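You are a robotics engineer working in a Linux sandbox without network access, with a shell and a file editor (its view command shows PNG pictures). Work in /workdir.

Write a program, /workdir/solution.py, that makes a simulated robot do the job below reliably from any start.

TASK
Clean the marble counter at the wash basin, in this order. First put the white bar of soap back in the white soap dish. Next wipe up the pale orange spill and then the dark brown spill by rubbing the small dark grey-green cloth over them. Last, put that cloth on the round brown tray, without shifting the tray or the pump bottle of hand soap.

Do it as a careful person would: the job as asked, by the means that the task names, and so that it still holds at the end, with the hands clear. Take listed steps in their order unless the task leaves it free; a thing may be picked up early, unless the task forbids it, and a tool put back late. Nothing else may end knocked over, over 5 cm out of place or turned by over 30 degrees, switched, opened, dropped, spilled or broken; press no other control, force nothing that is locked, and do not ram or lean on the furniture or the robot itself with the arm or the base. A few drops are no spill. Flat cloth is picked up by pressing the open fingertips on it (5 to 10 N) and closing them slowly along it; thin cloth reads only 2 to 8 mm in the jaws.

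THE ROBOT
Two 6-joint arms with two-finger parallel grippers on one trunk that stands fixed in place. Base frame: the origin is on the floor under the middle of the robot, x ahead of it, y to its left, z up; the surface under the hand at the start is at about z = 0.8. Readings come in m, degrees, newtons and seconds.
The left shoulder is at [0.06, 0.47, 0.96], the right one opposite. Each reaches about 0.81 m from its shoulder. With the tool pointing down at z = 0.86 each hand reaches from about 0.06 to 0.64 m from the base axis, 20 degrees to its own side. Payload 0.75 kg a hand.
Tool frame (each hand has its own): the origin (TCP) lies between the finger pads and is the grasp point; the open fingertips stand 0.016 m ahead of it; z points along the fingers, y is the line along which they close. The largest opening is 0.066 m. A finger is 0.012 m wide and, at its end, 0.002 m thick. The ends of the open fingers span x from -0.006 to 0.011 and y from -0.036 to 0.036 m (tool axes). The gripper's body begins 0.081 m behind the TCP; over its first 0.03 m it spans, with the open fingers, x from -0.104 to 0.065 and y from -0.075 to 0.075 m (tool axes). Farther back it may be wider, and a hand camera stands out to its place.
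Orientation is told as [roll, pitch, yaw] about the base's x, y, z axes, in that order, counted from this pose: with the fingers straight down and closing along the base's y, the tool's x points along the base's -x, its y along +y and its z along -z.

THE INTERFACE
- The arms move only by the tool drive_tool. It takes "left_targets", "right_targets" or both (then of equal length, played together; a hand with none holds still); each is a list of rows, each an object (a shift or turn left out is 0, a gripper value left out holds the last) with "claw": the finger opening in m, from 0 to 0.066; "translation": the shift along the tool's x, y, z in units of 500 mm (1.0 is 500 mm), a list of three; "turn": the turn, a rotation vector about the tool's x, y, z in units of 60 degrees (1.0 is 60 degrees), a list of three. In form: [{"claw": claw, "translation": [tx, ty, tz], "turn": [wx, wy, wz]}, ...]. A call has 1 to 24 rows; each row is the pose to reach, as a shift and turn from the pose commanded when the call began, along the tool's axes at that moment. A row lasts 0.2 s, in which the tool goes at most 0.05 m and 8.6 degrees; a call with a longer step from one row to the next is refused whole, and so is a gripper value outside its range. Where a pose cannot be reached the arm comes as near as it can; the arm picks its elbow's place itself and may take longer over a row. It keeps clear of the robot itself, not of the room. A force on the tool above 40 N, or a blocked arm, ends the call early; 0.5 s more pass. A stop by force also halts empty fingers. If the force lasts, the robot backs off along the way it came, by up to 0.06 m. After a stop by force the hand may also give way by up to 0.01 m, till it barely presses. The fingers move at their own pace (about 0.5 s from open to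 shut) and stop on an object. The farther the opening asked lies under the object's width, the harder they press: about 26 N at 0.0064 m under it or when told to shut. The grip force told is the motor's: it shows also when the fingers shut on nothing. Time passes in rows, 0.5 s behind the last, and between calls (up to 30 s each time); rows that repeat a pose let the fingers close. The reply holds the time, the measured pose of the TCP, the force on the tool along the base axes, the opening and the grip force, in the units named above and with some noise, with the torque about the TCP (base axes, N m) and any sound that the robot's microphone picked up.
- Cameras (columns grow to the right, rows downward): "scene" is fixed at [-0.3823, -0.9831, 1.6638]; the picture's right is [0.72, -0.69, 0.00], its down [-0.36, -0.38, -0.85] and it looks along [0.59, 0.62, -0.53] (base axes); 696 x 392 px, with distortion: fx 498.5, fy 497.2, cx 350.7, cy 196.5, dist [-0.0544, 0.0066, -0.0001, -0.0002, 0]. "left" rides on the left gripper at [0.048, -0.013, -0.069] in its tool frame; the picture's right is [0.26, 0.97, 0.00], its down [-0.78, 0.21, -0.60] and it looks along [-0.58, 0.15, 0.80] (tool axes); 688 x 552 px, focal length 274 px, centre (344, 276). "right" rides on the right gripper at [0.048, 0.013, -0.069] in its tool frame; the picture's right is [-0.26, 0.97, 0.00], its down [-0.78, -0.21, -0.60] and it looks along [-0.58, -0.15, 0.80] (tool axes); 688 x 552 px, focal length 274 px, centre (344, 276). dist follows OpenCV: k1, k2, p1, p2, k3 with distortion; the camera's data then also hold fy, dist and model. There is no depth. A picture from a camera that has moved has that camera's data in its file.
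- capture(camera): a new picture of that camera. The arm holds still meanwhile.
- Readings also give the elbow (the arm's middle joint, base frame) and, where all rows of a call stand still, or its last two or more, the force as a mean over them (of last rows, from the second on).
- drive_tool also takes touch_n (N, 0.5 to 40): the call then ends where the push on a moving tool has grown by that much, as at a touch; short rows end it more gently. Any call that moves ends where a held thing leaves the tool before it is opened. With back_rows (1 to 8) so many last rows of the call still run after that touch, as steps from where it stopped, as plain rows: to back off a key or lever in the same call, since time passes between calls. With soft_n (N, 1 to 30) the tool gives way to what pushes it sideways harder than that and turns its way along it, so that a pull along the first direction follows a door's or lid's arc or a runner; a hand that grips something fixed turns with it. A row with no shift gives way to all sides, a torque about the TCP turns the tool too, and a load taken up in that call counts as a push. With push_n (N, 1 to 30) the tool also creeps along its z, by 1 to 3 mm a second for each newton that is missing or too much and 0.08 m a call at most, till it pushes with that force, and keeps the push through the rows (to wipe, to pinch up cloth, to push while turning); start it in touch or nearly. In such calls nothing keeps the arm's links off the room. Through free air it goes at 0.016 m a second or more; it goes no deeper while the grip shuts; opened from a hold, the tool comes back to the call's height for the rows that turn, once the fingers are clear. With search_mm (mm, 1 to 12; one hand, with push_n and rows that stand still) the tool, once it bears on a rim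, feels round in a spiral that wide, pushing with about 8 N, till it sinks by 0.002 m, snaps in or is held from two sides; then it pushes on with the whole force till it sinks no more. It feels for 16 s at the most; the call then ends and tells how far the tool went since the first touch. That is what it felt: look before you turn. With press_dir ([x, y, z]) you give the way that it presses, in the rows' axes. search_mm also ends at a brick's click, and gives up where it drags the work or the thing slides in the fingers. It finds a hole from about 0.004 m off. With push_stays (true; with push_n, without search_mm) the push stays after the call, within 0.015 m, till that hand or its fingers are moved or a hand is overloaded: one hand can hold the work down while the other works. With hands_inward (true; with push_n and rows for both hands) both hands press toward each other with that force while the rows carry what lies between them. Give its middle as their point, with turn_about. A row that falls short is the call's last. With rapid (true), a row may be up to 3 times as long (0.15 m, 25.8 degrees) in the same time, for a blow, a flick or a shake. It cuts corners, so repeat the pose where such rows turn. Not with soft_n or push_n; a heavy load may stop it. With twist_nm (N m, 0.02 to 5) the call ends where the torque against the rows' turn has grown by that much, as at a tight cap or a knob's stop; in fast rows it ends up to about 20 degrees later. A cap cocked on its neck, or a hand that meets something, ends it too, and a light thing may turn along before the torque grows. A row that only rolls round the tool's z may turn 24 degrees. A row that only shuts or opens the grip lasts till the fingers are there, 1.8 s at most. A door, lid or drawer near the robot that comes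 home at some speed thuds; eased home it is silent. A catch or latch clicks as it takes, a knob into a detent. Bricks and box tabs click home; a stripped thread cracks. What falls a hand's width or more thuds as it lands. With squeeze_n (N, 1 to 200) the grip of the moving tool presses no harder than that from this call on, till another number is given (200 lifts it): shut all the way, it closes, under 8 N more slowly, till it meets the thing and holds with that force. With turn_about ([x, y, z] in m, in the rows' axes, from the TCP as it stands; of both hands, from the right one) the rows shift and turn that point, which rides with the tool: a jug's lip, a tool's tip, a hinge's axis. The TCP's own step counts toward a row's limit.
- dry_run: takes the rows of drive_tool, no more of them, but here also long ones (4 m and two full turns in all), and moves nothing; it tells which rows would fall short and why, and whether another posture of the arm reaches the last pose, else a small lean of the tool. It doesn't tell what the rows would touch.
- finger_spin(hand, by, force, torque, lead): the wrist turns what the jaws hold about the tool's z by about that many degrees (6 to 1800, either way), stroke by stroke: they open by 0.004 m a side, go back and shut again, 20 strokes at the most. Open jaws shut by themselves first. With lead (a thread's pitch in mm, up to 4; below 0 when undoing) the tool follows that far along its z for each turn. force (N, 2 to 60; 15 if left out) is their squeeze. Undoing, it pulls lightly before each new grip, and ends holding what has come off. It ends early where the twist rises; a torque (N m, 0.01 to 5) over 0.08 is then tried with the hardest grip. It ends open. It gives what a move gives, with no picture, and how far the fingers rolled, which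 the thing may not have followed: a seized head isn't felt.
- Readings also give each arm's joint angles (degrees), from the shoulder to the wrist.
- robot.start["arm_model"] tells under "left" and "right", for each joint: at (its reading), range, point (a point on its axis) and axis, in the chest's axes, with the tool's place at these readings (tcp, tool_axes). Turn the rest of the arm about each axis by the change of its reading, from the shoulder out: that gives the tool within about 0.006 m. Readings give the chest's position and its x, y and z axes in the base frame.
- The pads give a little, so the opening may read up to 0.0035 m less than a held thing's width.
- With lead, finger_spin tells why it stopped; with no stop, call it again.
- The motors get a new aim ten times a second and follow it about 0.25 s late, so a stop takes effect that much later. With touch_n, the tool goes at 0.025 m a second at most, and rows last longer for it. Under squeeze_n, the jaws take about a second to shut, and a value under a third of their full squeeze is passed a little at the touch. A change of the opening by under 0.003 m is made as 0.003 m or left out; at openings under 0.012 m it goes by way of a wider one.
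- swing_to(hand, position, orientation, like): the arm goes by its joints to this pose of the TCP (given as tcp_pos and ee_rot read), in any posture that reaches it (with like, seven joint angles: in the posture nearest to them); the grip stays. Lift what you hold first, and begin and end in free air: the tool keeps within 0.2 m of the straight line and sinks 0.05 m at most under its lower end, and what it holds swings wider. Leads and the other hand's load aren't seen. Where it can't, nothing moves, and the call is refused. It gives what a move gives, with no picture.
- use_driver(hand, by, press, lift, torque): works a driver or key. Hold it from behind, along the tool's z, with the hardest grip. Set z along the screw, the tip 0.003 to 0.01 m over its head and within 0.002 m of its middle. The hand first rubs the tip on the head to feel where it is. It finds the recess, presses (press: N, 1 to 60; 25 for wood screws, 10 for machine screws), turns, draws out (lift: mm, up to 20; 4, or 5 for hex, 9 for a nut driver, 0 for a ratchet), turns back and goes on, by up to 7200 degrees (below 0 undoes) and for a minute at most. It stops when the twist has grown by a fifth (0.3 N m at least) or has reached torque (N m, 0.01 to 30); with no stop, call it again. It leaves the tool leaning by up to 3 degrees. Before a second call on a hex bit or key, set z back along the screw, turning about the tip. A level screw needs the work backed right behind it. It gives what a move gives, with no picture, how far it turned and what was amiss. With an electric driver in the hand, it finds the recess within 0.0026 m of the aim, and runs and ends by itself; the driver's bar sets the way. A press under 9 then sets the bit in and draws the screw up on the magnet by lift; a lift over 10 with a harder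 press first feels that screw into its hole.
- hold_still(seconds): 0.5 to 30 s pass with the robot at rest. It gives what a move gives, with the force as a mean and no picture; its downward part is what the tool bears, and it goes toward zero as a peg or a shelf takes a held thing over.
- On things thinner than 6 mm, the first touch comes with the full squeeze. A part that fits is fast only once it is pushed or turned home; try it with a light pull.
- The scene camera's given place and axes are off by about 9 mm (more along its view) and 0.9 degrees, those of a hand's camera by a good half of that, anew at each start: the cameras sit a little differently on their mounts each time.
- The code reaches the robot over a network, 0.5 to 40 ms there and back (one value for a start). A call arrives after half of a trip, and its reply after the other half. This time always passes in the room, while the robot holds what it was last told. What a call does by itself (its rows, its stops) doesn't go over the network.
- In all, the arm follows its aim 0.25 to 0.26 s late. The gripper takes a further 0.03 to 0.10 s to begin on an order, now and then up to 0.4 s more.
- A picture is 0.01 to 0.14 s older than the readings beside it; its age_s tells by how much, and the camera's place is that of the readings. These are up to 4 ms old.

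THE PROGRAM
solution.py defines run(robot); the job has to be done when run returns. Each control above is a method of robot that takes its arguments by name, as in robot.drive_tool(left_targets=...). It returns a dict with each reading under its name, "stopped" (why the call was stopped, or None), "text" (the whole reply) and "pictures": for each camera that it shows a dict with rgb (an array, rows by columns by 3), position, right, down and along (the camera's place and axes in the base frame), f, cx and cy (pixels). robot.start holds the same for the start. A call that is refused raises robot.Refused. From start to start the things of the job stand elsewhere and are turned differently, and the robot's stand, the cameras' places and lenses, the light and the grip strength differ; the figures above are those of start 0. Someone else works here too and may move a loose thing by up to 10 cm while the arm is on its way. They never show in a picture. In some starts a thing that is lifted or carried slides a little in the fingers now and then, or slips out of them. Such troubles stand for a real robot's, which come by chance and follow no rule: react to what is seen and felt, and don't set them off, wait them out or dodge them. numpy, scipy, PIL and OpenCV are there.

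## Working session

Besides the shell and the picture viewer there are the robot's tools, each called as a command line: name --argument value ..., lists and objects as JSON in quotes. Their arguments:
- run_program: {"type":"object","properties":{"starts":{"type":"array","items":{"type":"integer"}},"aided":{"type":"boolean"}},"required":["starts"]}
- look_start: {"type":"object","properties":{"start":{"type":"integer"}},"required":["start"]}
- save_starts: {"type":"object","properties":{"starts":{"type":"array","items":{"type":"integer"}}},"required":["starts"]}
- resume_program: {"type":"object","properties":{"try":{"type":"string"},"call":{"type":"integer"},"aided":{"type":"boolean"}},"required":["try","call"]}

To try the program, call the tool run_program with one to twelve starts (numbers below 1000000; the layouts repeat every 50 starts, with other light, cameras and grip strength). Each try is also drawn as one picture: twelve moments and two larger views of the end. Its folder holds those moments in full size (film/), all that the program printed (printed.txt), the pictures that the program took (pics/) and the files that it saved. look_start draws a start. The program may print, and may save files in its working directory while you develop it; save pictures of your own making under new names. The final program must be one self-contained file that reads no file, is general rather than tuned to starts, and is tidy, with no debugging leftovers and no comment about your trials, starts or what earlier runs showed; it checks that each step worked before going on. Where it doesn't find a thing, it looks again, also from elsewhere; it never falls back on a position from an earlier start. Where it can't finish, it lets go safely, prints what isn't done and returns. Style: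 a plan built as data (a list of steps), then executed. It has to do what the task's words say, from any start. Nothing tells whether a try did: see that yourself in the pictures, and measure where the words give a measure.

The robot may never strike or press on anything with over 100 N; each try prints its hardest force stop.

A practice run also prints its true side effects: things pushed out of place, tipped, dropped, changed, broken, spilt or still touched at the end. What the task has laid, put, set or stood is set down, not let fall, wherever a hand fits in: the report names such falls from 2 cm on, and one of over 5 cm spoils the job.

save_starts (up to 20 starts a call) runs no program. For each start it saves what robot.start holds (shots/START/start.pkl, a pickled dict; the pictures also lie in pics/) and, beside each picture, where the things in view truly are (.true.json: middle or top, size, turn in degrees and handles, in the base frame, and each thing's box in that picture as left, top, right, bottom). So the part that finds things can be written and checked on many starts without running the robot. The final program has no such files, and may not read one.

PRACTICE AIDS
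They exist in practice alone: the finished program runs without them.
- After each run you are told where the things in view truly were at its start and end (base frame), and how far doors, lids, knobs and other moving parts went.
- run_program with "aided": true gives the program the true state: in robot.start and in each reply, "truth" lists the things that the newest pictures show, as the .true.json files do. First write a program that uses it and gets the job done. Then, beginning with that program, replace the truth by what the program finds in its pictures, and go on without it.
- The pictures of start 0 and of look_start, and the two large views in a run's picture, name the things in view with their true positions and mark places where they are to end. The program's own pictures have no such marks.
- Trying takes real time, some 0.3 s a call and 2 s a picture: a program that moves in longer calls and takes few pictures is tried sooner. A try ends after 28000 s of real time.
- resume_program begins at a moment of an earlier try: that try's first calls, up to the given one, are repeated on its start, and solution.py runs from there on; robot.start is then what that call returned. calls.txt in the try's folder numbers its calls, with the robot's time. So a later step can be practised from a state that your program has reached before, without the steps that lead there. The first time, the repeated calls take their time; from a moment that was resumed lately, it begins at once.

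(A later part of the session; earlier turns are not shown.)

```bash
cd /workdir && ls && ls runs 2>/dev/null | tail -20; cat dev/ends.py; wc -l dev/main.py solution.py
```

```text
dev
pics
runs
shots
solution.py
start0
viz
015_start55
015_start56
015_start57
015_start60
015_start61
015_start63
015_start65
015_start68
016_start20
016_start21
016_start22
016_start23
016_start24
016_start25
016_start26
016_start27
016_start28
016_start29
016_start30
016_start31
import sys,glob,json,cv2,numpy as np
from tools import sheet,label
ims=[]
for run in sys.argv[1:]:
    fs=sorted(glob.glob(f'/workdir/runs/{run}/film/*.png'))
    a,b=cv2.imread(fs[0]),cv2.imread(fs[-1])
    H,W=a.shape[:2]
    box=np.s_[int(.2*H):int(.72*H),int(.42*W):int(.70*W)]
    for im,t in ((cv2.imread(fs[2]),'early'),(b,'end')):
        c=cv2.resize(im[box],None,fx=250/(.28*W),fy=250/(.28*W),interpolation=cv2.INTER_CUBIC)
        c=np.clip(c*(190/np.percentile(c,90)),0,255).astype(np.uint8)
        ims.append(label(c,run[4:]+' '+t))
print(a.shape)
sheet(ims,'/workdir/viz/a.png',cols=6,scale=1)
  1119 dev/main.py
  1174 solution.py
  2293 total
```

```bash
cd /workdir && sed -n 1,420p dev/main.py
```

```text
"""Clean the counter at the wash basin.

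The right hand puts the soap in its dish. The left hand pinches up the cloth and rubs out the
orange and then the brown spill, while the right hand's camera checks the work. It then leaves the
cloth to the right hand, which lays it on the tray. Everything is found in the hand cameras'
pictures, by its colour against the marble and by its size. Lengths are in metres, angles in
degrees, places in the base frame.

A pose is [x, y, z, lean about x, lean about y, yaw]; all angles zero is straight down.
"""
from collections import namedtuple
from functools import partial
from itertools import combinations, product

import cv2
import numpy as np
from numpy.linalg import norm
from scipy import ndimage
from scipy.optimize import least_squares
from scipy.spatial.transform import Rotation

UP = np.array([0.0, 0.0, 1.0])
DOWN = np.diag([-1.0, 1.0, -1.0])   # the tool's axes when it points straight down
OPEN = 0.066                        # widest opening
TIP = 0.016                         # from the TCP to the fingertips
TIP_CORNERS = np.array([[0.0095, -0.0335, TIP], [0.0095, 0.0335, TIP]])
STRETCH = 0.945                     # of the arm's length; a straighter arm misreads forces
# How far a hand usually is from its readings: turn about the tool's axes, tilt round and
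# across the arm's direction, height.
HAND_ERROR = np.array([1.2, 1.2, 3, 4, 2, 0.003])
MOST_ROLL = 160                     # of the wrist, either way
MOST_LAG = np.array([0.012, 0.012, 0.006, 3, 3, 3])   # of the soft joints, that is made up for
# The hand as boxes in the tool's axes: fingers, rail, camera brackets, wrist.
HAND_BOXES = [((-0.02, -0.04, -0.06), (0.02, 0.04, TIP)), ((-0.035, -0.078, -0.14), (0.035, 0.078, -0.06)),
              ((-0.125, -0.028, -0.15), (0.07, 0.028, -0.07)), ((-0.04, -0.04, -0.23), (0.04, 0.04, -0.14))]
HAND_BODY = np.array([point for box in HAND_BOXES for point in product(*np.linspace(*box, 5).T)])

COUNTER = 0.80
HIGH = 1.09                         # a TCP at this height clears all that stands on the counter
CARRY = 0.90                        # height of the TCP with something in the hand
DISH_FLOOR, TRAY_FLOOR = 0.010, 0.004
BOTTLE_RADIUS, BOTTLE_HEIGHT, PUMP_HEIGHT = 0.033, 0.19, 0.04
TRAY_RADIUS = 0.139
OFF_MIDDLE = np.linspace(0.048, 0.075, 10)   # how far from the tray's middle the cloth may be laid
TRAY_LEAN = 26                      # of a hand at the tray, away from the bottle
CLOTH_MIDDLE = 0.012                # height of the lying cloth's middle
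CLOTH_TRAIL = 0.022                 # how far along the tool's x the held cloth's middle is
HANG = {"soap": 0.024, "cloth": 0.04}   # how far a held thing reaches under the TCP
PINCH_FORCE, WIPE_FORCE = 8, 5
MOST_FALL = 0.018                   # a thing isn't let go higher over its place than this
# The tries of a descent: the force that ends it, and how near its goal that counts as arrived.
DESCENTS = [(6, 0.003), (9, 0.003), (12, MOST_FALL), (18, 0)]
LANE = 0.025                        # distance between the strokes of a wipe
WIPE_ROUNDS = 2

# Where a hand looks from when it searches: distance and bearing from its shoulder, and lean. It
# rests at the first. The left hand keeps inward, as a glass screen stands beside the counter.
LOOKOUTS = {"left": [(0.32, -14, -15), (0.46, -14, 25), (0.38, -49, -15), (0.30, -42, 25), (0.38, -63, -15),
                     (0.30, -14, 25), (0.52, -14, 25), (0.46, -42, -5), (0.30, -63, 15)],
            "right": [(0.30, 10, -15), (0.30, -10, -15), (0.30, 50, -15), (0.38, 70, -15), (0.38, 20, -15),
                      (0.46, 60, 5), (0.30, -10, 25), (0.46, 25, 5), (0.46, -10, 5)]}

# How the dish is looked at past the held soap: the TCP's height, and the dish's place in the
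# tool's x and y, on either side of the hand.
DISH_SIGHTS = [(CARRY, (0.03, -0.125), (-0.04, 0.095)), (CARRY + 0.08, (0.02, -0.17), (-0.025, 0.145))]


class Setback(Exception):
    """An attempt at a step has failed; the step may be tried again."""


# ---------------------------------------------------------------------------------- geometry

def heading(angle):
    return np.array([np.cos(np.radians(angle)), np.sin(np.radians(angle))])


def angle_of(vector):
    return np.degrees(np.arctan2(vector[1], vector[0]))


def nearest_turn(angle, wish, period=180):
    """The angle, give or take whole periods, that is nearest to the wish."""
    return wish + (angle - wish + period / 2) % period - period / 2


def turn(vector):
    return Rotation.from_rotvec(vector, degrees=True).as_matrix()


def axes_of(pose):
    return turn([pose[3], pose[4], 0]) @ turn([0, 0, pose[5]]) @ DOWN


def pose_of(position, axes):
    hinge = np.cross(-UP, axes[:, 2])
    lean = hinge / max(norm(hinge), 1e-9) * np.degrees(np.arctan2(norm(hinge), -axes[2, 2]))
    return np.r_[position, lean[:2], angle_of((turn(-lean) @ axes @ DOWN)[:, 0])]


def shifted(pose, shift):
    return pose + np.r_[shift, 0, 0, 0]


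def rounded_ring(half_length, half_width, radius, z, inset=0.0):
    """Points round a level rectangle with rounded corners."""
    angles = np.concatenate([np.linspace(a, a + 90, 10) for a in (0, 90, 180, 270)])
    corners = np.repeat([[1, 1], [-1, 1], [-1, -1], [1, -1]], 10, axis=0)
    ring = corners * [half_length - radius, half_width - radius] + (radius - inset) * heading(angles).T
    return np.c_[ring, np.full(len(ring), z)]


def circle(radius, z):
    return rounded_ring(radius, radius, radius, z)


def outside_hull(hull_points, points):
    """How far each point lies outside the convex hull; negative inside."""
    hull = hull_points[cv2.convexHull(hull_points.astype(np.float32), returnPoints=False)[:, 0]]
    edges = np.roll(hull, -1, axis=0) - hull
    lengths = norm(edges, axis=1)
    real = lengths > 0.01 * lengths.mean()
    normals = edges[real, ::-1] * [1, -1] / lengths[real, None]
    return (points @ normals.T - (normals * hull[real]).sum(1)).max(-1)


def disc(radius):
    return cv2.getStructuringElement(cv2.MORPH_ELLIPSE, (2 * radius + 1,) * 2)


def grown(mask, radius):
    return cv2.dilate(mask.astype(np.uint8), disc(radius)) > 0


def without_specks(mask, radius):
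    return cv2.morphologyEx(mask.astype(np.uint8), cv2.MORPH_OPEN, disc(radius)) > 0


def blobs(mask, least):
    """The connected parts of a mask with at least so many cells, largest first."""
    count, labels, stats, _ = cv2.connectedComponentsWithStats(mask.astype(np.uint8))
    areas = stats[:, cv2.CC_STAT_AREA]
    return [labels == i for i in sorted(range(1, count), key=lambda i: -areas[i]) if areas[i] >= least]


def grid(middle, half, cell):
    """Places (x, y) on a square grid."""
    steps = np.arange(-half, half + cell / 2, cell)
    return np.stack(np.meshgrid(middle[0] + steps, middle[1] + steps, indexing="ij"), axis=-1)


def at_height(places, z):
    places = np.asarray(places)[..., :2]
    return np.concatenate([places, np.full(places.shape[:-1] + (1,), z)], axis=-1)


# A rigid thing: points of its hull round its origin, that origin's height over the counter, its
# colour, and the share of its outline that has to be seen.
Solid = namedtuple("Solid", "name hull height colour needed")
# What a picture showed of a thing; `cells` are the places that a flat thing covers.
Seen = namedtuple("Seen", "at yaw cells", defaults=(0.0, None))

SOAP = Solid("soap", np.vstack([rounded_ring(0.0439, 0.0277, 0.0225, side * z, inset)
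                                for z, inset in ((0.002, 0), (0.007, 0.0006), (0.011, 0.0024),
                                                 (0.014, 0.005), (0.015, 0.008))
                                for side in (-1, 1)]), 0.015, "white", 0.7)
DISH = Solid("dish", np.vstack([rounded_ring(0.0625, 0.045, 0.026, 0),
                                rounded_ring(0.0625, 0.045, 0.026, -0.023, 0.014)]), 0.024, "white", 0.7)
TRAY = Solid("tray", np.vstack([circle(TRAY_RADIUS, 0), circle(TRAY_RADIUS - 0.012, -0.023)]), 0.024, "dark", 0.45)
ORANGE, BROWN = "pale orange spill", "dark brown spill"


# ------------------------------------------------------------------------------------ cameras

class Camera:
    """A hand's camera. It learns its place on the hand from the fingertips in its pictures, and
    the hand's true turn and height from things that it has seen from several poses."""

    def __init__(self, data, pose, shoulder):
        self.shoulder = shoulder
        tool = axes_of(pose)
        self.given_place = tool.T @ (data["position"] - pose[:3])
        self.place = self.given_place
        self.axes = Rotation.from_matrix(
            tool.T @ np.column_stack([data["right"], data["down"], data["along"]])).as_matrix()
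        self.focal = np.array([data["f"], data.get("fy", data["f"])])
        self.centre = np.array([data["cx"], data["cy"]]) - 0.5
        self.marble = None
        self.brightest = -np.inf
        self.fingers = np.zeros(data["rgb"].shape[:2], bool)
        self.sightings = []
        self.error = np.zeros(6)

    def tones(self, data):
        """Redness, blueness and lightness of each pixel, as logarithms, relative to the marble."""
        rgb = data["rgb"]
        if "dist" in data:
            lens = np.vstack([np.c_[np.diag(self.focal), self.centre], UP])
            rgb = cv2.undistort(rgb, lens, np.asarray(data["dist"], float))
        red, green, blue = cv2.split(np.log(cv2.GaussianBlur(rgb.astype(np.float32), (0, 0), 0.9) + 4))
        tones = np.dstack([red - green, blue - green, green])
        sample = tones[::4, ::4].reshape(-1, 3)
        sample = sample[sample[:, 2] > np.percentile(sample[:, 2], 55)]
        if self.marble is None:
            upper = tones[:len(tones) // 2:4, ::4].reshape(-1, 3)
            self.marble = np.median(upper[upper[:, 2] > np.percentile(upper[:, 2], 55)], axis=0)
        alike = sample[norm(sample[:, :2] - self.marble[:2], axis=1) < 0.07]
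        return tones - (np.median(alike, axis=0) if len(alike) > 200 else self.marble), rgb

    def pixels(self, local):
        return local[..., :2] / np.maximum(local[..., 2:], 1e-3) * self.focal + self.centre

    def learn_fingers(self, light):
        """What stays dark in all pictures of the open hand is finger; its corners fix the camera."""
        self.brightest = np.maximum(self.brightest, light)
        dark = self.brightest < -0.6
        expected = self.pixels((TIP_CORNERS - self.given_place) @ self.axes).astype(int)
        low = without_specks(dark, 2) & (np.arange(len(dark)) > expected[:, 1].min() - 40)[:, None]
        self.fingers = grown(sum((part for part in blobs(low, 5000) if part[-1].any()), 0 * low), 3)
        corners = []
        for corner, (column, row) in zip(TIP_CORNERS, expected):
            window = np.zeros_like(dark)
            window[max(row - 55, 0):row + 55, max(column - 55, 0):column + 55] = True
            parts = blobs(dark & window, 100)
            if not parts:
                return
            points = np.argwhere(parts[0])[:, ::-1]
            inward = 0.8 if corner[1] * self.given_place[1] > 0 else 0.3
            ahead = points @ [-np.sign(corner[1]) * inward, -np.sqrt(1 - inward ** 2)]
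            corners.append(points[ahead > ahead.max() - 0.8].mean(0))
        fit = least_squares(lambda place: (self.pixels((TIP_CORNERS - place) @ self.axes) - corners).ravel(),
                            self.given_place, x_scale=1e-3)
        if np.abs(fit.fun).max() < 2 and norm(fit.x - self.given_place) < 0.025:
            self.place = fit.x

    def tilt(self, pose, error):
        bearing = angle_of(pose[:2] - self.shoulder[:2])
        return turn([*error[3] * heading(bearing) + error[4] * heading(bearing + 90), 0])

    def tool(self, pose, error=None):
        """The true place and axes of the tool that reads this pose."""
        error = self.error if error is None else error
        return pose[:3] + error[5] * UP, self.tilt(pose, error) @ axes_of(pose) @ turn(error[:3])

    def reading(self, pose):
        """The pose that the tool reads when it truly stands at this one."""
        wanted = pose_of(pose[:3] - self.error[5] * UP,
                         self.tilt(pose, self.error).T @ axes_of(pose) @ turn(self.error[:3]).T)
        return np.r_[wanted[:5], nearest_turn(wanted[5], pose[5], 360)]

    def frame(self, pose, error=None):
        position, axes = self.tool(pose, error)
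        return position + axes @ self.place, axes @ self.axes

    def landing(self, pose, rays, z, error=None):
        """Where rays, given in the camera's axes, meet the level z."""
        origin, axes = self.frame(pose, error)
        rays = rays @ axes.T
        return origin + rays * (z - origin[2]) / np.minimum(rays[..., 2:], -1e-3)

    def learn_error(self):
        """Choose the hand's error so that sightings of one thing agree. Pairs that disagree
        widely count little, as the thing may have been moved in between."""
        sightings = self.sightings[-24:]
        pairs = np.array([(i, j) for i, j in combinations(range(len(sightings)), 2)
                          if sightings[i].name == sightings[j].name])
        if not len(pairs):
            return
        blur = np.array([s.blur for s in sightings])
        allowed = np.hypot(*blur[pairs.T])[:, None]

        def misfit(scaled, tolerance):
            places = np.array([self.landing(s.pose, s.ray, s.z, scaled * HAND_ERROR)[:2] for s in sightings])
            gaps = (places[pairs[:, 0]] - places[pairs[:, 1]]) / allowed
            return np.r_[(gaps / np.sqrt(1 + (gaps ** 2).sum(1, keepdims=True) / tolerance ** 2)).ravel(), scaled]

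        scaled = self.error / HAND_ERROR
        for tolerance in (6, 3):
            scaled = least_squares(misfit, scaled, args=(tolerance,), max_nfev=12).x
        self.error = scaled * HAND_ERROR


Sighting = namedtuple("Sighting", "name pose ray z blur")


class Picture:
    """One picture of a hand's camera, sorted into colours."""

    def __init__(self, camera, data, pose, hand_open):
        self.camera, self.pose = camera, pose
        tones, rgb = camera.tones(data)
        red, blue, light = self.red, self.blue, self.light = np.moveaxis(tones, 2, 0)
        if hand_open:
            camera.learn_fingers(light)
        self.hidden = camera.fingers.copy() if hand_open else grown(light < -1.0, 3)
        self.hidden[[0, 1, -2, -1]] = self.hidden[:, [0, 1, -2, -1]] = True
        self.glare = grown((rgb.min(2) > 235) & (light > 0.2), 6)
        self.marble = (np.abs(red) < 0.07) & (light > -0.95)
        self.marble &= (blue < 0.08) & (blue > 0.1 * np.minimum(light, 0) - 0.08)   # shade is a little yellow
        self.white = without_specks((blue > 0.125) & (np.abs(red) < 0.2) & (light > -0.9), 2)
        self.mint = without_specks((red < -0.25) & (blue > -0.02) & (blue < 0.3) & (light > -0.25), 2)
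        self.dark = (light < -0.8) | ((light < -0.2) & (np.hypot(red, blue) > 0.12))

    def project(self, points):
        origin, axes = self.camera.frame(self.pose)
        return self.camera.pixels((points - origin) @ axes)

    def landing(self, pixels, z):
        rays = at_height((pixels - self.camera.centre) / self.camera.focal, 1.0)
        return self.camera.landing(self.pose, rays, z)

    def from_above(self, image, places, z):
        """The image's values at places on the level z; 0 where they are out of view."""
        pixels = np.clip(self.project(at_height(places, z)), -10, 5000).astype(np.float32)
        return cv2.remap(image.astype(np.float32), pixels[..., 0], pixels[..., 1], cv2.INTER_LINEAR)

    def covers(self, mask, places, z):
        return self.from_above(mask, places, z) > 0.5

    def silhouette(self, points):
        mask = np.zeros(self.hidden.shape, np.uint8)
        cv2.fillConvexPoly(mask, cv2.convexHull(np.clip(self.project(points), -3000, 3000).astype(np.int32)), 1)
        return mask > 0

    def hide(self, points):
        """Leave out what stands in the way: the hull of these points, if it is before the camera."""
        origin, axes = self.camera.frame(self.pose)
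        points = points[(points - origin) @ axes[:, 2] > 0.02]
        if len(points) > 2:
            self.hidden |= self.silhouette(points)

    def surroundings(self, cell):
        """The places that the camera looks down on steeply enough."""
        origin, axes = self.camera.frame(self.pose)
        height = origin[2] - COUNTER
        return grid(origin[:2] + 0.4 * height * axes[:2, 2], 0.12 + 1.1 * height, cell)

    def landmark(self, name, point, blur):
        """Learn from a sighting, and return the point as it lies by what was learnt."""
        origin, axes = self.camera.frame(self.pose)
        ray = (point - origin) @ axes
        blur += 0.006 * norm(ray) ** 2 / (origin[2] - point[2])
        self.camera.sightings.append(Sighting(name, self.pose, ray, point[2], blur))
        self.camera.learn_error()
        return self.camera.landing(self.pose, ray, point[2])


# ------------------------------------------------------------------------------ finding things

def fit_outline(picture, solid, at, axes, spread):
    """Shift and turn a solid, by about `spread` along and round its axes, till its silhouette
    lies on the edges of its colour. Returns its place, its axes and the share of the
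    silhouette's length that is matched."""
    contours, _ = cv2.findContours((getattr(picture, solid.colour) & ~picture.hidden).astype(np.uint8),
                                   cv2.RETR_EXTERNAL, cv2.CHAIN_APPROX_NONE)
    edges = np.vstack([c[:, 0] for c in contours] + [np.zeros((0, 2), int)])
    edges = edges[~grown(picture.hidden, 2)[edges[:, 1], edges[:, 0]]]
    pixel = norm(at - picture.camera.frame(picture.pose)[0]) / picture.camera.focal[0]

    def placed(scaled):
        change = scaled * spread
        return at + axes @ change[:3], axes @ turn(change[3:])

    def outline(scaled):
        origin, turned = placed(scaled)
        return picture.project(origin + solid.hull @ turned.T)

    scaled = np.zeros(6)
    for gate in (0.010, 0.004):
        near = edges[np.abs(outside_hull(outline(scaled), edges)) < gate / pixel + 2]
        if len(near) < 30:
            return at, axes, 0.0
        near = near[::1 + len(near) // 120]
        scaled = least_squares(lambda s: np.r_[outside_hull(outline(s), near) + 0.5, s], scaled,
                               loss="cauchy", f_scale=1 + 0.2 * gate / pixel, max_nfev=15).x
    matched = np.abs(outside_hull(outline(scaled), edges) + 0.5) < 1.2 + 0.0007 / pixel
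    length = cv2.arcLength(cv2.convexHull(outline(scaled).astype(np.float32)), True)
    return *placed(scaled), matched.sum() / (0.9 * length)


def match_plan(evidence, cell, solid, inner, outer):
    """For each place in a view from above, the most by which the evidence in a band inside the
    solid's ground plan exceeds that in a band round it, and the yaw that gives it."""
    half_length, half_width = solid.hull[:, :2].max(0)
    patch = grid((0, 0), cell * round((half_length + 0.035) / cell), cell)
    score, yaws = np.full(evidence.shape, -2.0), np.zeros(evidence.shape)
    for yaw in range(0, 180, 6) if half_length > half_width else [0]:
        gap = outside_hull((solid.hull @ turn([0, 0, yaw]).T)[:, :2], patch)
        inside, ring = ((gap > low) & (gap < high) for low, high in (inner, outer))
        match = cv2.filter2D(evidence, -1, inside / inside.sum() - ring / ring.sum(), borderType=cv2.BORDER_CONSTANT)
        yaws[match > score] = yaw
        score = np.maximum(score, match)
    return score, yaws


def likely_places(picture, solid):
    """The few places where the solid's colour has most nearly its shape."""
    z, half_length = COUNTER + solid.height, solid.hull[:, 0].max()
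    cell = max(0.003, half_length / 25)
    places = picture.surroundings(cell)
    evidence = picture.from_above((2.0 * getattr(picture, solid.colour) - 1) * ~picture.hidden, places, z)
    score, yaws = match_plan(evidence, cell, solid, (-1, -0.003), (0.007, 0.018))
    for _ in range(3):
        best = np.unravel_index(score.argmax(), score.shape)
        if score[best] > 0.9:
            yield Seen(at_height(places[best], z), yaws[best])
        score[norm(places - places[best], axis=-1) < half_length] = -2


def fit_solid(picture, solid, guess, needed):
    """The solid near a guess, if it has the right size and stands free on the marble."""
    z = COUNTER + solid.height
    at, axes, matched = fit_outline(picture, solid, guess.at, turn([0, 0, guess.yaw]),
                                    np.array([0.03, 0.03, 0.008 if needed > 0.4 else 0.001, 1, 1, 15]))
    view = picture.camera.frame(picture.pose)[0] - at_height(at, z)
    if matched < needed or abs(at[2] - z) > 0.005 + 0.12 * view[2] or norm(view[:2]) > 1.3 * view[2]:
        return None
    shape = picture.silhouette(at + solid.hull @ axes.T)
    gaps = ndimage.distance_transform_edt(~shape) * norm(view) / picture.camera.focal[0]
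    ring = (gaps > 0.008) & (gaps < 0.02) & ~picture.hidden
```

```bash
cd /workdir && sed -n 420,800p dev/main.py
```

```text
    ring = (gaps > 0.008) & (gaps < 0.02) & ~picture.hidden
    if (picture.marble | picture.glare)[ring].sum() <= 0.6 * ring.sum():
        return None
    at = picture.landing(picture.project(at), z)
    return Seen(picture.landmark(solid.name, at, 0.001 / min(matched, 1) ** 2), angle_of(axes[:, 0]))


def find_solid(picture, solid, expected=None):
    """Find a solid; where it is expected, less of it has to be in view."""
    for guess in likely_places(picture, solid):
        seen = fit_solid(picture, solid, guess, solid.needed)
        if seen:
            return seen
    return expected and fit_solid(picture, solid, expected, 0.3)


def soap_on_dish(picture, dish):
    """The soap in or on the dish, where white lies on white, by the shade round its bright face."""
    cell, z = 0.002, COUNTER + DISH_FLOOR + SOAP.height
    places = grid(dish.at, 0.14, cell)
    light = picture.from_above(np.clip(picture.light, -0.6, 0.35) * ~picture.hidden, places, z + 0.005)
    score, yaws = match_plan(light, cell, SOAP, (-0.008, -0.002), (0.002, 0.007))
    white = picture.from_above(picture.white, places, z)
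    score[(cv2.blur(white, (19, 19)) < 0.9) | (norm(places - dish.at[:2], axis=-1) > 0.09)] = 0
    best = np.unravel_index(score.argmax(), score.shape)
    return Seen(at_height(places[best], z), yaws[best]) if score[best] > 0.42 else None


def find_bottle(picture):
    """The pump bottle, by the round part of its mint green head; its cells are head and nozzle."""
    z = COUNTER + BOTTLE_HEIGHT
    for head in blobs(picture.mint, 100):
        depth = ndimage.distance_transform_edt(head)
        at = picture.landing(np.argwhere(depth > 0.8 * depth.max()).mean(0)[::-1], z)
        origin, axes = picture.camera.frame(picture.pose)
        radius = depth.max() * ((at - origin) @ axes[:, 2]) / picture.camera.focal[0]
        if 0.008 < radius < 0.035 and norm(at[:2] - origin[:2]) < 1.8 * (origin[2] - at[2]):
            return Seen(at, cells=picture.landing(np.argwhere(depth == 1)[:, ::-1], z)[:, :2])
    return None


def bottle_hull(bottle):
    return np.vstack([circle(BOTTLE_RADIUS + 0.01, z) + at_height(bottle.at, COUNTER)
                      for z in np.linspace(0, BOTTLE_HEIGHT, 5)])


def room_for_hand(pose, bottle):
    """How far the gripper's body stays from the pump bottle."""
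    body = pose[:3] + HAND_BODY @ axes_of(pose).T
    places, over_top = body[:, :2], body[:, 2] - COUNTER - BOTTLE_HEIGHT
    beside = np.where(over_top > -PUMP_HEIGHT, outside_hull(bottle.cells, places) - 0.005,
                      norm(places - bottle.at[:2], axis=1) - BOTTLE_RADIUS)
    return np.maximum(beside, over_top - 0.015).min()


def held_soap(picture):
    """The soap's middle in the tool's axes, and the hull that it then fills."""
    position, tool = picture.camera.tool(picture.pose)
    at, axes, _ = fit_outline(picture, SOAP, position + (HANG["soap"] - SOAP.height) * tool[:, 2], tool,
                              np.array([0.015, 0.002, 0.004, 2, 10, 3]))
    return (at - position) @ tool, at + 1.1 * SOAP.hull @ axes.T


def flat_things(picture, mask, ground, z, least, most):
    """The parts of a mask that lie on the given ground and cover a fitting area, largest first:
    for each its places, the share of its rim that is in view, and its lightness."""
    cell = 0.002
    places = picture.surroundings(cell)
    visible = picture.covers(~picture.hidden, places, z)
    ground = picture.covers(ground, places, z)
    light = picture.from_above(picture.light, places, z)
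    for blob in blobs(picture.covers(mask & ~picture.hidden, places, z), least / cell ** 2):
        blob = ndimage.binary_fill_holes(blob)
        rim, ring = grown(blob, 2) & ~blob, grown(blob, 8) & ~grown(blob, 4) & visible
        if blob.sum() * cell ** 2 < most and ring.any() and ground[ring].mean() > 0.55:
            cut = blob[[0, -1]].any() or blob[:, [0, -1]].any()
            yield places[blob], 0.0 if cut else visible[rim].mean(), np.median(light[blob])


def find_spill(picture, name):
    stained = without_specks((picture.red > 0.11) & (picture.blue < -0.1), 1)
    for cells, in_view, light in flat_things(picture, stained, picture.marble | picture.glare, COUNTER, 8e-4, 0.012):
        _, sides, _ = cv2.minAreaRect(cells.astype(np.float32))
        if in_view > 0.97 and max(sides) < 2 * min(sides) and (light > -0.6) == (name == ORANGE):
            middle = cells.mean(0)
            at = picture.landmark(name, at_height(middle, COUNTER), 0.002)
            return Seen(at, cells=cells - middle + at[:2])
    return None


def stains(picture, spill, others):
    """The places on and round a spill that are still tinted, leaving out the other spills.
    None if they aren't in full view."""
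    cell = 0.002
    places = grid(spill.at, 0.09, cell)
    gap, *other_gaps = (outside_hull(each.cells, places) for each in [spill, *others])
    area = gap < 0.03
    for other_gap in other_gaps:
        area &= other_gap > 0.02
    clear = picture.covers(~picture.hidden & (picture.light > -1.6), places, COUNTER)
    if clear[gap < 0.005].mean() < 0.97:
        return None
    tint = picture.red - picture.blue + 0.12 * picture.light   # shade alone reddens a little
    tint = cv2.GaussianBlur(picture.from_above(tint, places, COUNTER), (0, 0), 0.8)
    tinted = (tint - np.median(tint[clear & (gap > 0.01)]) > 0.11) & area & clear
    return places[without_specks(tinted, 1)]


def grey_green(picture):
    """The cloth's colour; where it is soiled or folded it is darker and less green."""
    red, blue, light = (cv2.GaussianBlur(tone, (0, 0), 1.5) for tone in (picture.red, picture.blue, picture.light))
    green = (red < np.interp(light, [-0.6, -0.3], [-0.045, -0.075])) & (red > -0.27) & (light < -0.1)
    green &= (blue > 0.1 * light - 0.04) & (blue < 0.17)
    return without_specks(~without_specks(~without_specks(green, 1), 3), 3)


def cloth_share(picture, place):
    """How much of what is in view round a place is cloth, which in the hand's shade is just dark."""
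    places = grid(place, 0.022, 0.002)
    visible = picture.covers(~picture.hidden, places, place[2])
    cloth = picture.covers(grey_green(picture) | (picture.light < -1.0), places, place[2])
    return (cloth & visible).sum() / max(visible.sum(), 1)


def find_cloth(picture):
    green = grey_green(picture)
    z = COUNTER + CLOTH_MIDDLE
    for cells, in_view, _ in flat_things(picture, green, ~green, z, 0.003, 0.06):
        if in_view > 0.7:
            return Seen(at_height(cells.mean(0), z), cells=cells)
    return None


# --------------------------------------------------------------------------------------- arms

class Arm:
    """One arm with its hand and camera. `aim` is the pose last commanded."""

    def __init__(self, job, side):
        self.job, self.side = job, side
        start = job.robot.start
        model = start["arm_model"][side]
        shoulder, elbow, wrist = np.array(model["point"])[[1, 3, 5]]
        self.shoulder = shoulder + start["chest position"]
        self.span = STRETCH * (norm(elbow - shoulder) + norm(wrist - elbow))
        self.hand_length = norm(model["tcp"] - wrist)
        self.lookouts = [self.pose_at(at_height(self.shoulder[:2] + distance * heading(bearing), HIGH), lean=lean)
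                         for distance, bearing, lean in LOOKOUTS[side]]
        self.aim = self.pose
        self.load = None
        self.adrift = False
        self.camera = Camera(start["pictures"][side], self.pose, self.shoulder)
        self.camera.learn_fingers(self.camera.tones(start["pictures"][side])[0][..., 2])

    @property
    def pose(self):
        reading = self.job.reading
        axes = Rotation.from_euler("xyz", reading[self.side + "_ee_rot"], degrees=True).as_matrix() @ DOWN
        return pose_of(reading[self.side + "_tcp_pos"], axes)

    @property
    def width(self):
        return self.job.reading[self.side + "_grip_width"]

    def bearing(self, place):
        return angle_of(place[:2] - self.shoulder[:2])

    def lean_for(self, point, least=0, back=0.0):
        """The least lean away from the shoulder with which the hand reaches a point, or stands
        `back` from it along the fingers."""
        leans = np.arange(least, 90)
        out = norm(point[:2] - self.shoulder[:2]) - (self.hand_length + back) * np.sin(np.radians(leans))
        up = point[2] - self.shoulder[2] + (self.hand_length + back) * np.cos(np.radians(leans))
        fitting = leans[np.hypot(out, up) <= self.span]
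        return fitting[0] if len(fitting) else 90

    def pose_at(self, point, yaw=None, lean=0, back=0.0):
        """A pose at a point, or `back` from it along the fingers, that leans at least as given."""
        bearing = self.bearing(point)
        lean = self.lean_for(point, lean, back)
        if lean > 70:
            raise Setback(f"the {self.side} hand doesn't reach {np.round(point, 2)}")
        pose = np.r_[point, lean * heading(bearing - 90), bearing if yaw is None else yaw]
        return shifted(pose, -back * axes_of(pose)[:, 2])

    def view_of(self, place, distance):
        """A pose at the safe height that has a place in view, from about that distance short of it."""
        bearing = self.bearing(place)
        distance = min(distance, norm(place[:2] - self.shoulder[:2]) - 0.25)
        while True:
            point = at_height(place[:2] - distance * heading(bearing), HIGH)
            lean = np.degrees(np.arctan2(distance, HIGH - COUNTER)) - 9
            if self.lean_for(point, lean) == lean:
                return self.pose_at(point, bearing, lean)
            distance += 0.02

    def raised(self, pose):
        """The pose at the safe height, drawn back toward the shoulder if the arm is too short."""
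        pose = np.r_[pose[:2], max(pose[2], HIGH), pose[3:]]
        wrist = pose[:3] - self.hand_length * axes_of(pose)[:, 2] - self.shoulder
        excess = norm(wrist[:2]) - np.sqrt(self.span ** 2 - wrist[2] ** 2)
        return shifted(pose, np.r_[-max(excess, 0) * heading(angle_of(wrist)), 0])

    def call(self, tool, **arguments):
        """Call a tool that moves this arm. Returns whether it ended at a touch that was asked for."""
        reading = self.job.reading = getattr(self.job.robot, tool)(**arguments)
        stopped = reading["stopped"]
        if "out of reach" in reading["text"]:
            stopped, self.adrift = f"the {self.side} hand has fallen short", True
        if stopped:
            self.aim = self.pose
        if self.load and self.width < 0.001:
            load, self.load = self.load, None
            raise Setback(f"the {load} has left the {self.side} hand")
        if stopped and not ("touch_n" in arguments and "force" in stopped):
            raise Setback(stopped)
        return bool(stopped)

    def play(self, poses, claws=None, **options):
        """Play poses as rows, in as many calls as they need, unless they lead into the pump bottle."""
        if self.job.bottle:
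            now, *ahead = (room_for_hand(pose, self.job.bottle) for pose in [self.aim, *poses])
            if min(ahead) < min(now - 0.003, 0):
                raise Setback(f"the pump bottle is in the {self.side} hand's way")
        for first in range(0, len(poses), 24):
            origin, axes = self.aim[:3], axes_of(self.aim)
            part = poses[first:first + 24]
            rows = [{"translation": ((pose[:3] - origin) @ axes / 0.5).tolist(),
                     "turn": (Rotation.from_matrix(axes.T @ axes_of(pose)).as_rotvec(degrees=True) / 60).tolist()}
                    for pose in part]
            for row, claw in zip(rows, [] if claws is None else claws[first:]):
                row["claw"] = float(claw)
            if "push_n" in options:
                options["press_dir"] = (-UP @ axes).tolist()
                self.adrift = True
            self.aim = part[-1]
            if self.call("drive_tool", **{self.side + "_targets": rows}, **options):
                return True
        return False

    def move(self, *waypoints, step=0.035, rest=1, **options):
        """Go straight from waypoint to waypoint, `step` a row at most, then rest for some rows."""
        poses = [self.aim]
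        for waypoint in waypoints:
            change = waypoint - poses[-1]
            count = int(np.ceil(max(norm(change[:3]) / step, norm(change[3:]) / 7, 1)))
            poses += list(np.linspace(poses[-1], waypoint, count + 1)[1:])
        return self.play(poses[1:] + [poses[-1]] * rest, **options)

    def aim_for(self, pose):
        """The aim that brings the hand truly to a pose, with its error and the joints' present lag."""
        lag = self.aim - self.pose
        lag[5] = nearest_turn(lag[5], 0, 360)
        return self.camera.reading(pose) + np.clip(lag, -MOST_LAG, MOST_LAG)

    def travel(self, pose):
        """Take the empty hand to a pose; if it is far, over the top of everything."""
        way = []
        if norm(pose[:2] - self.aim[:2]) > 0.12 or abs(pose[5] - self.aim[5]) > 40:
            way = [self.raised(end) for end in (self.aim, pose) if end[2] < HIGH - 0.03]
        self.move(*way, pose, step=0.045)

    def carry(self, pose):
        """Go to a pose at a low height, swerving round the pump bottle."""
        bottle = self.job.bottle
        way = np.linspace(self.aim, pose, 2 + int(norm(pose[:3] - self.aim[:3]) / 0.05))
        for waypoint in way[1:-1]:
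            away = heading(angle_of(waypoint[:2] - bottle.at[:2]))
            while room_for_hand(waypoint, bottle) < 0.025:
                waypoint[:2] += 0.005 * away
        self.move(*way[1:], step=0.03)

    def lower(self, pose, beyond=0.0):
        """Go down to a pose, and `beyond` it until something bears the hand. Joint friction can
        feign a touch, so an early one is tried again more firmly. Returns how far over the pose
        the hand has stopped."""
        aim = shifted(self.aim_for(pose), -beyond * UP)
        for firmness, near_enough in DESCENTS:
            start = self.aim
            touched = self.move(aim, step=0.005, rest=0, touch_n=firmness)
            excess = self.camera.tool(self.pose)[0][2] - pose[2]
            if touched:
                share = np.interp(self.pose[2], [aim[2], start[2]], [1, 0])
                self.aim, self.adrift = start + share * (aim - start), True
                self.aim[2] = self.pose[2]
            if not touched or excess < near_enough:
                break
        return excess

    def rise(self, z):
        """Go straight up. After a touch, a push or a row that fell short, the robot's aim is adrift
        of the one kept here; then the hand goes by its readings and the aim is set anew."""
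        goal = self.raised(self.aim) if z >= HIGH else self.aim.copy()
        goal[2] = max(z, self.aim[2])
        if not self.adrift:
            self.move(goal, step=0.03, rest=0)
            return
        for _ in range(4):
            missing = goal[2] - self.pose[2]
            if missing < 0.025:
                break
            self.move(np.r_[goal[:2], self.aim[2] + missing, goal[3:]], step=0.02, rest=0)
        self.aim, self.adrift = goal, False
        self.call("swing_to", hand=self.side, position=goal[:3].tolist(),
                  orientation=Rotation.from_matrix(axes_of(goal) @ DOWN).as_euler("xyz", degrees=True).tolist(),
                  like=self.job.reading[self.side + "_joint angles"])

    def grip(self, claw):
        self.play([self.aim] * 3, [claw] * 3)

    def release(self, claw=OPEN):
        self.load = None
        self.grip(claw)

    def withdraw(self):
        """Set down what the hand holds, open it and take it up to the safe height."""
        if self.load:
            self.lower(np.r_[self.aim[:2], COUNTER + HANG[self.load], self.aim[3:]], beyond=0.015)
        if self.width < OPEN - 0.001:
            self.release()
        if self.aim[2] < HIGH - 0.001:
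            self.rise(HIGH)

    def look(self):
        """A new picture, with the pump bottle noted and left out."""
        data = self.job.robot.capture(camera=self.side)["pictures"][self.side]
        picture = Picture(self.camera, data, self.pose, self.width > OPEN - 0.0015)
        bottle = find_bottle(picture) or self.job.bottle
        if bottle:
            picture.hide(bottle_hull(bottle))
        return picture

    def retire(self):
        self.withdraw()
        self.travel(self.lookouts[0])

    def search(self, name, finder, last_seen=None):
        """Look for a thing where it was last seen, then from one lookout after another."""
        poses = [self.view_of(last_seen.at, 0.1)] if last_seen else []
        first = poses[0] if poses else self.aim
        for pose in poses + sorted(self.lookouts, key=lambda pose: norm(pose[:2] - first[:2])):
            self.travel(pose)
            seen = finder(self.look())
            if seen:
                return seen
        raise Setback(f"the {name} wasn't found")

    def close_in(self, name, finder, seen, pose_for, distances):
        """Come nearer to a thing by stages, with a new look at each, or else from a little farther
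        back. A stage is repeated if the thing has moved."""
        def look_from(distance):
            self.travel(self.aim_for(pose_for(seen, distance)))
            return finder(self.look())

        for distance in distances:
            for _ in range(3):
                earlier, seen = seen, look_from(distance) or look_from(distance + 0.03)
                if not seen:
                    raise Setback(f"the {name} isn't where it was seen")
                if norm(seen.at - earlier.at) < 0.25 * distance:
                    break
            else:
                raise Setback(f"the {name} doesn't stay in one place")
        return seen


# ------------------------------------------------------------------------------------ the work

class Job:
    """The robot and what is known of the things on the counter."""

    def __init__(self, robot):
        self.robot, self.reading = robot, robot.start
        self.bottle = self.tray = self.soap = self.dish = self.cloth = None
        self.spills = {}     # as the left camera saw them
        self.watched = {}    # as the right camera saw them
        self.dirty = {}      # the places that are still to be wiped
        self.left, self.right = Arm(self, "left"), Arm(self, "right")

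    # Getting one's bearings
```

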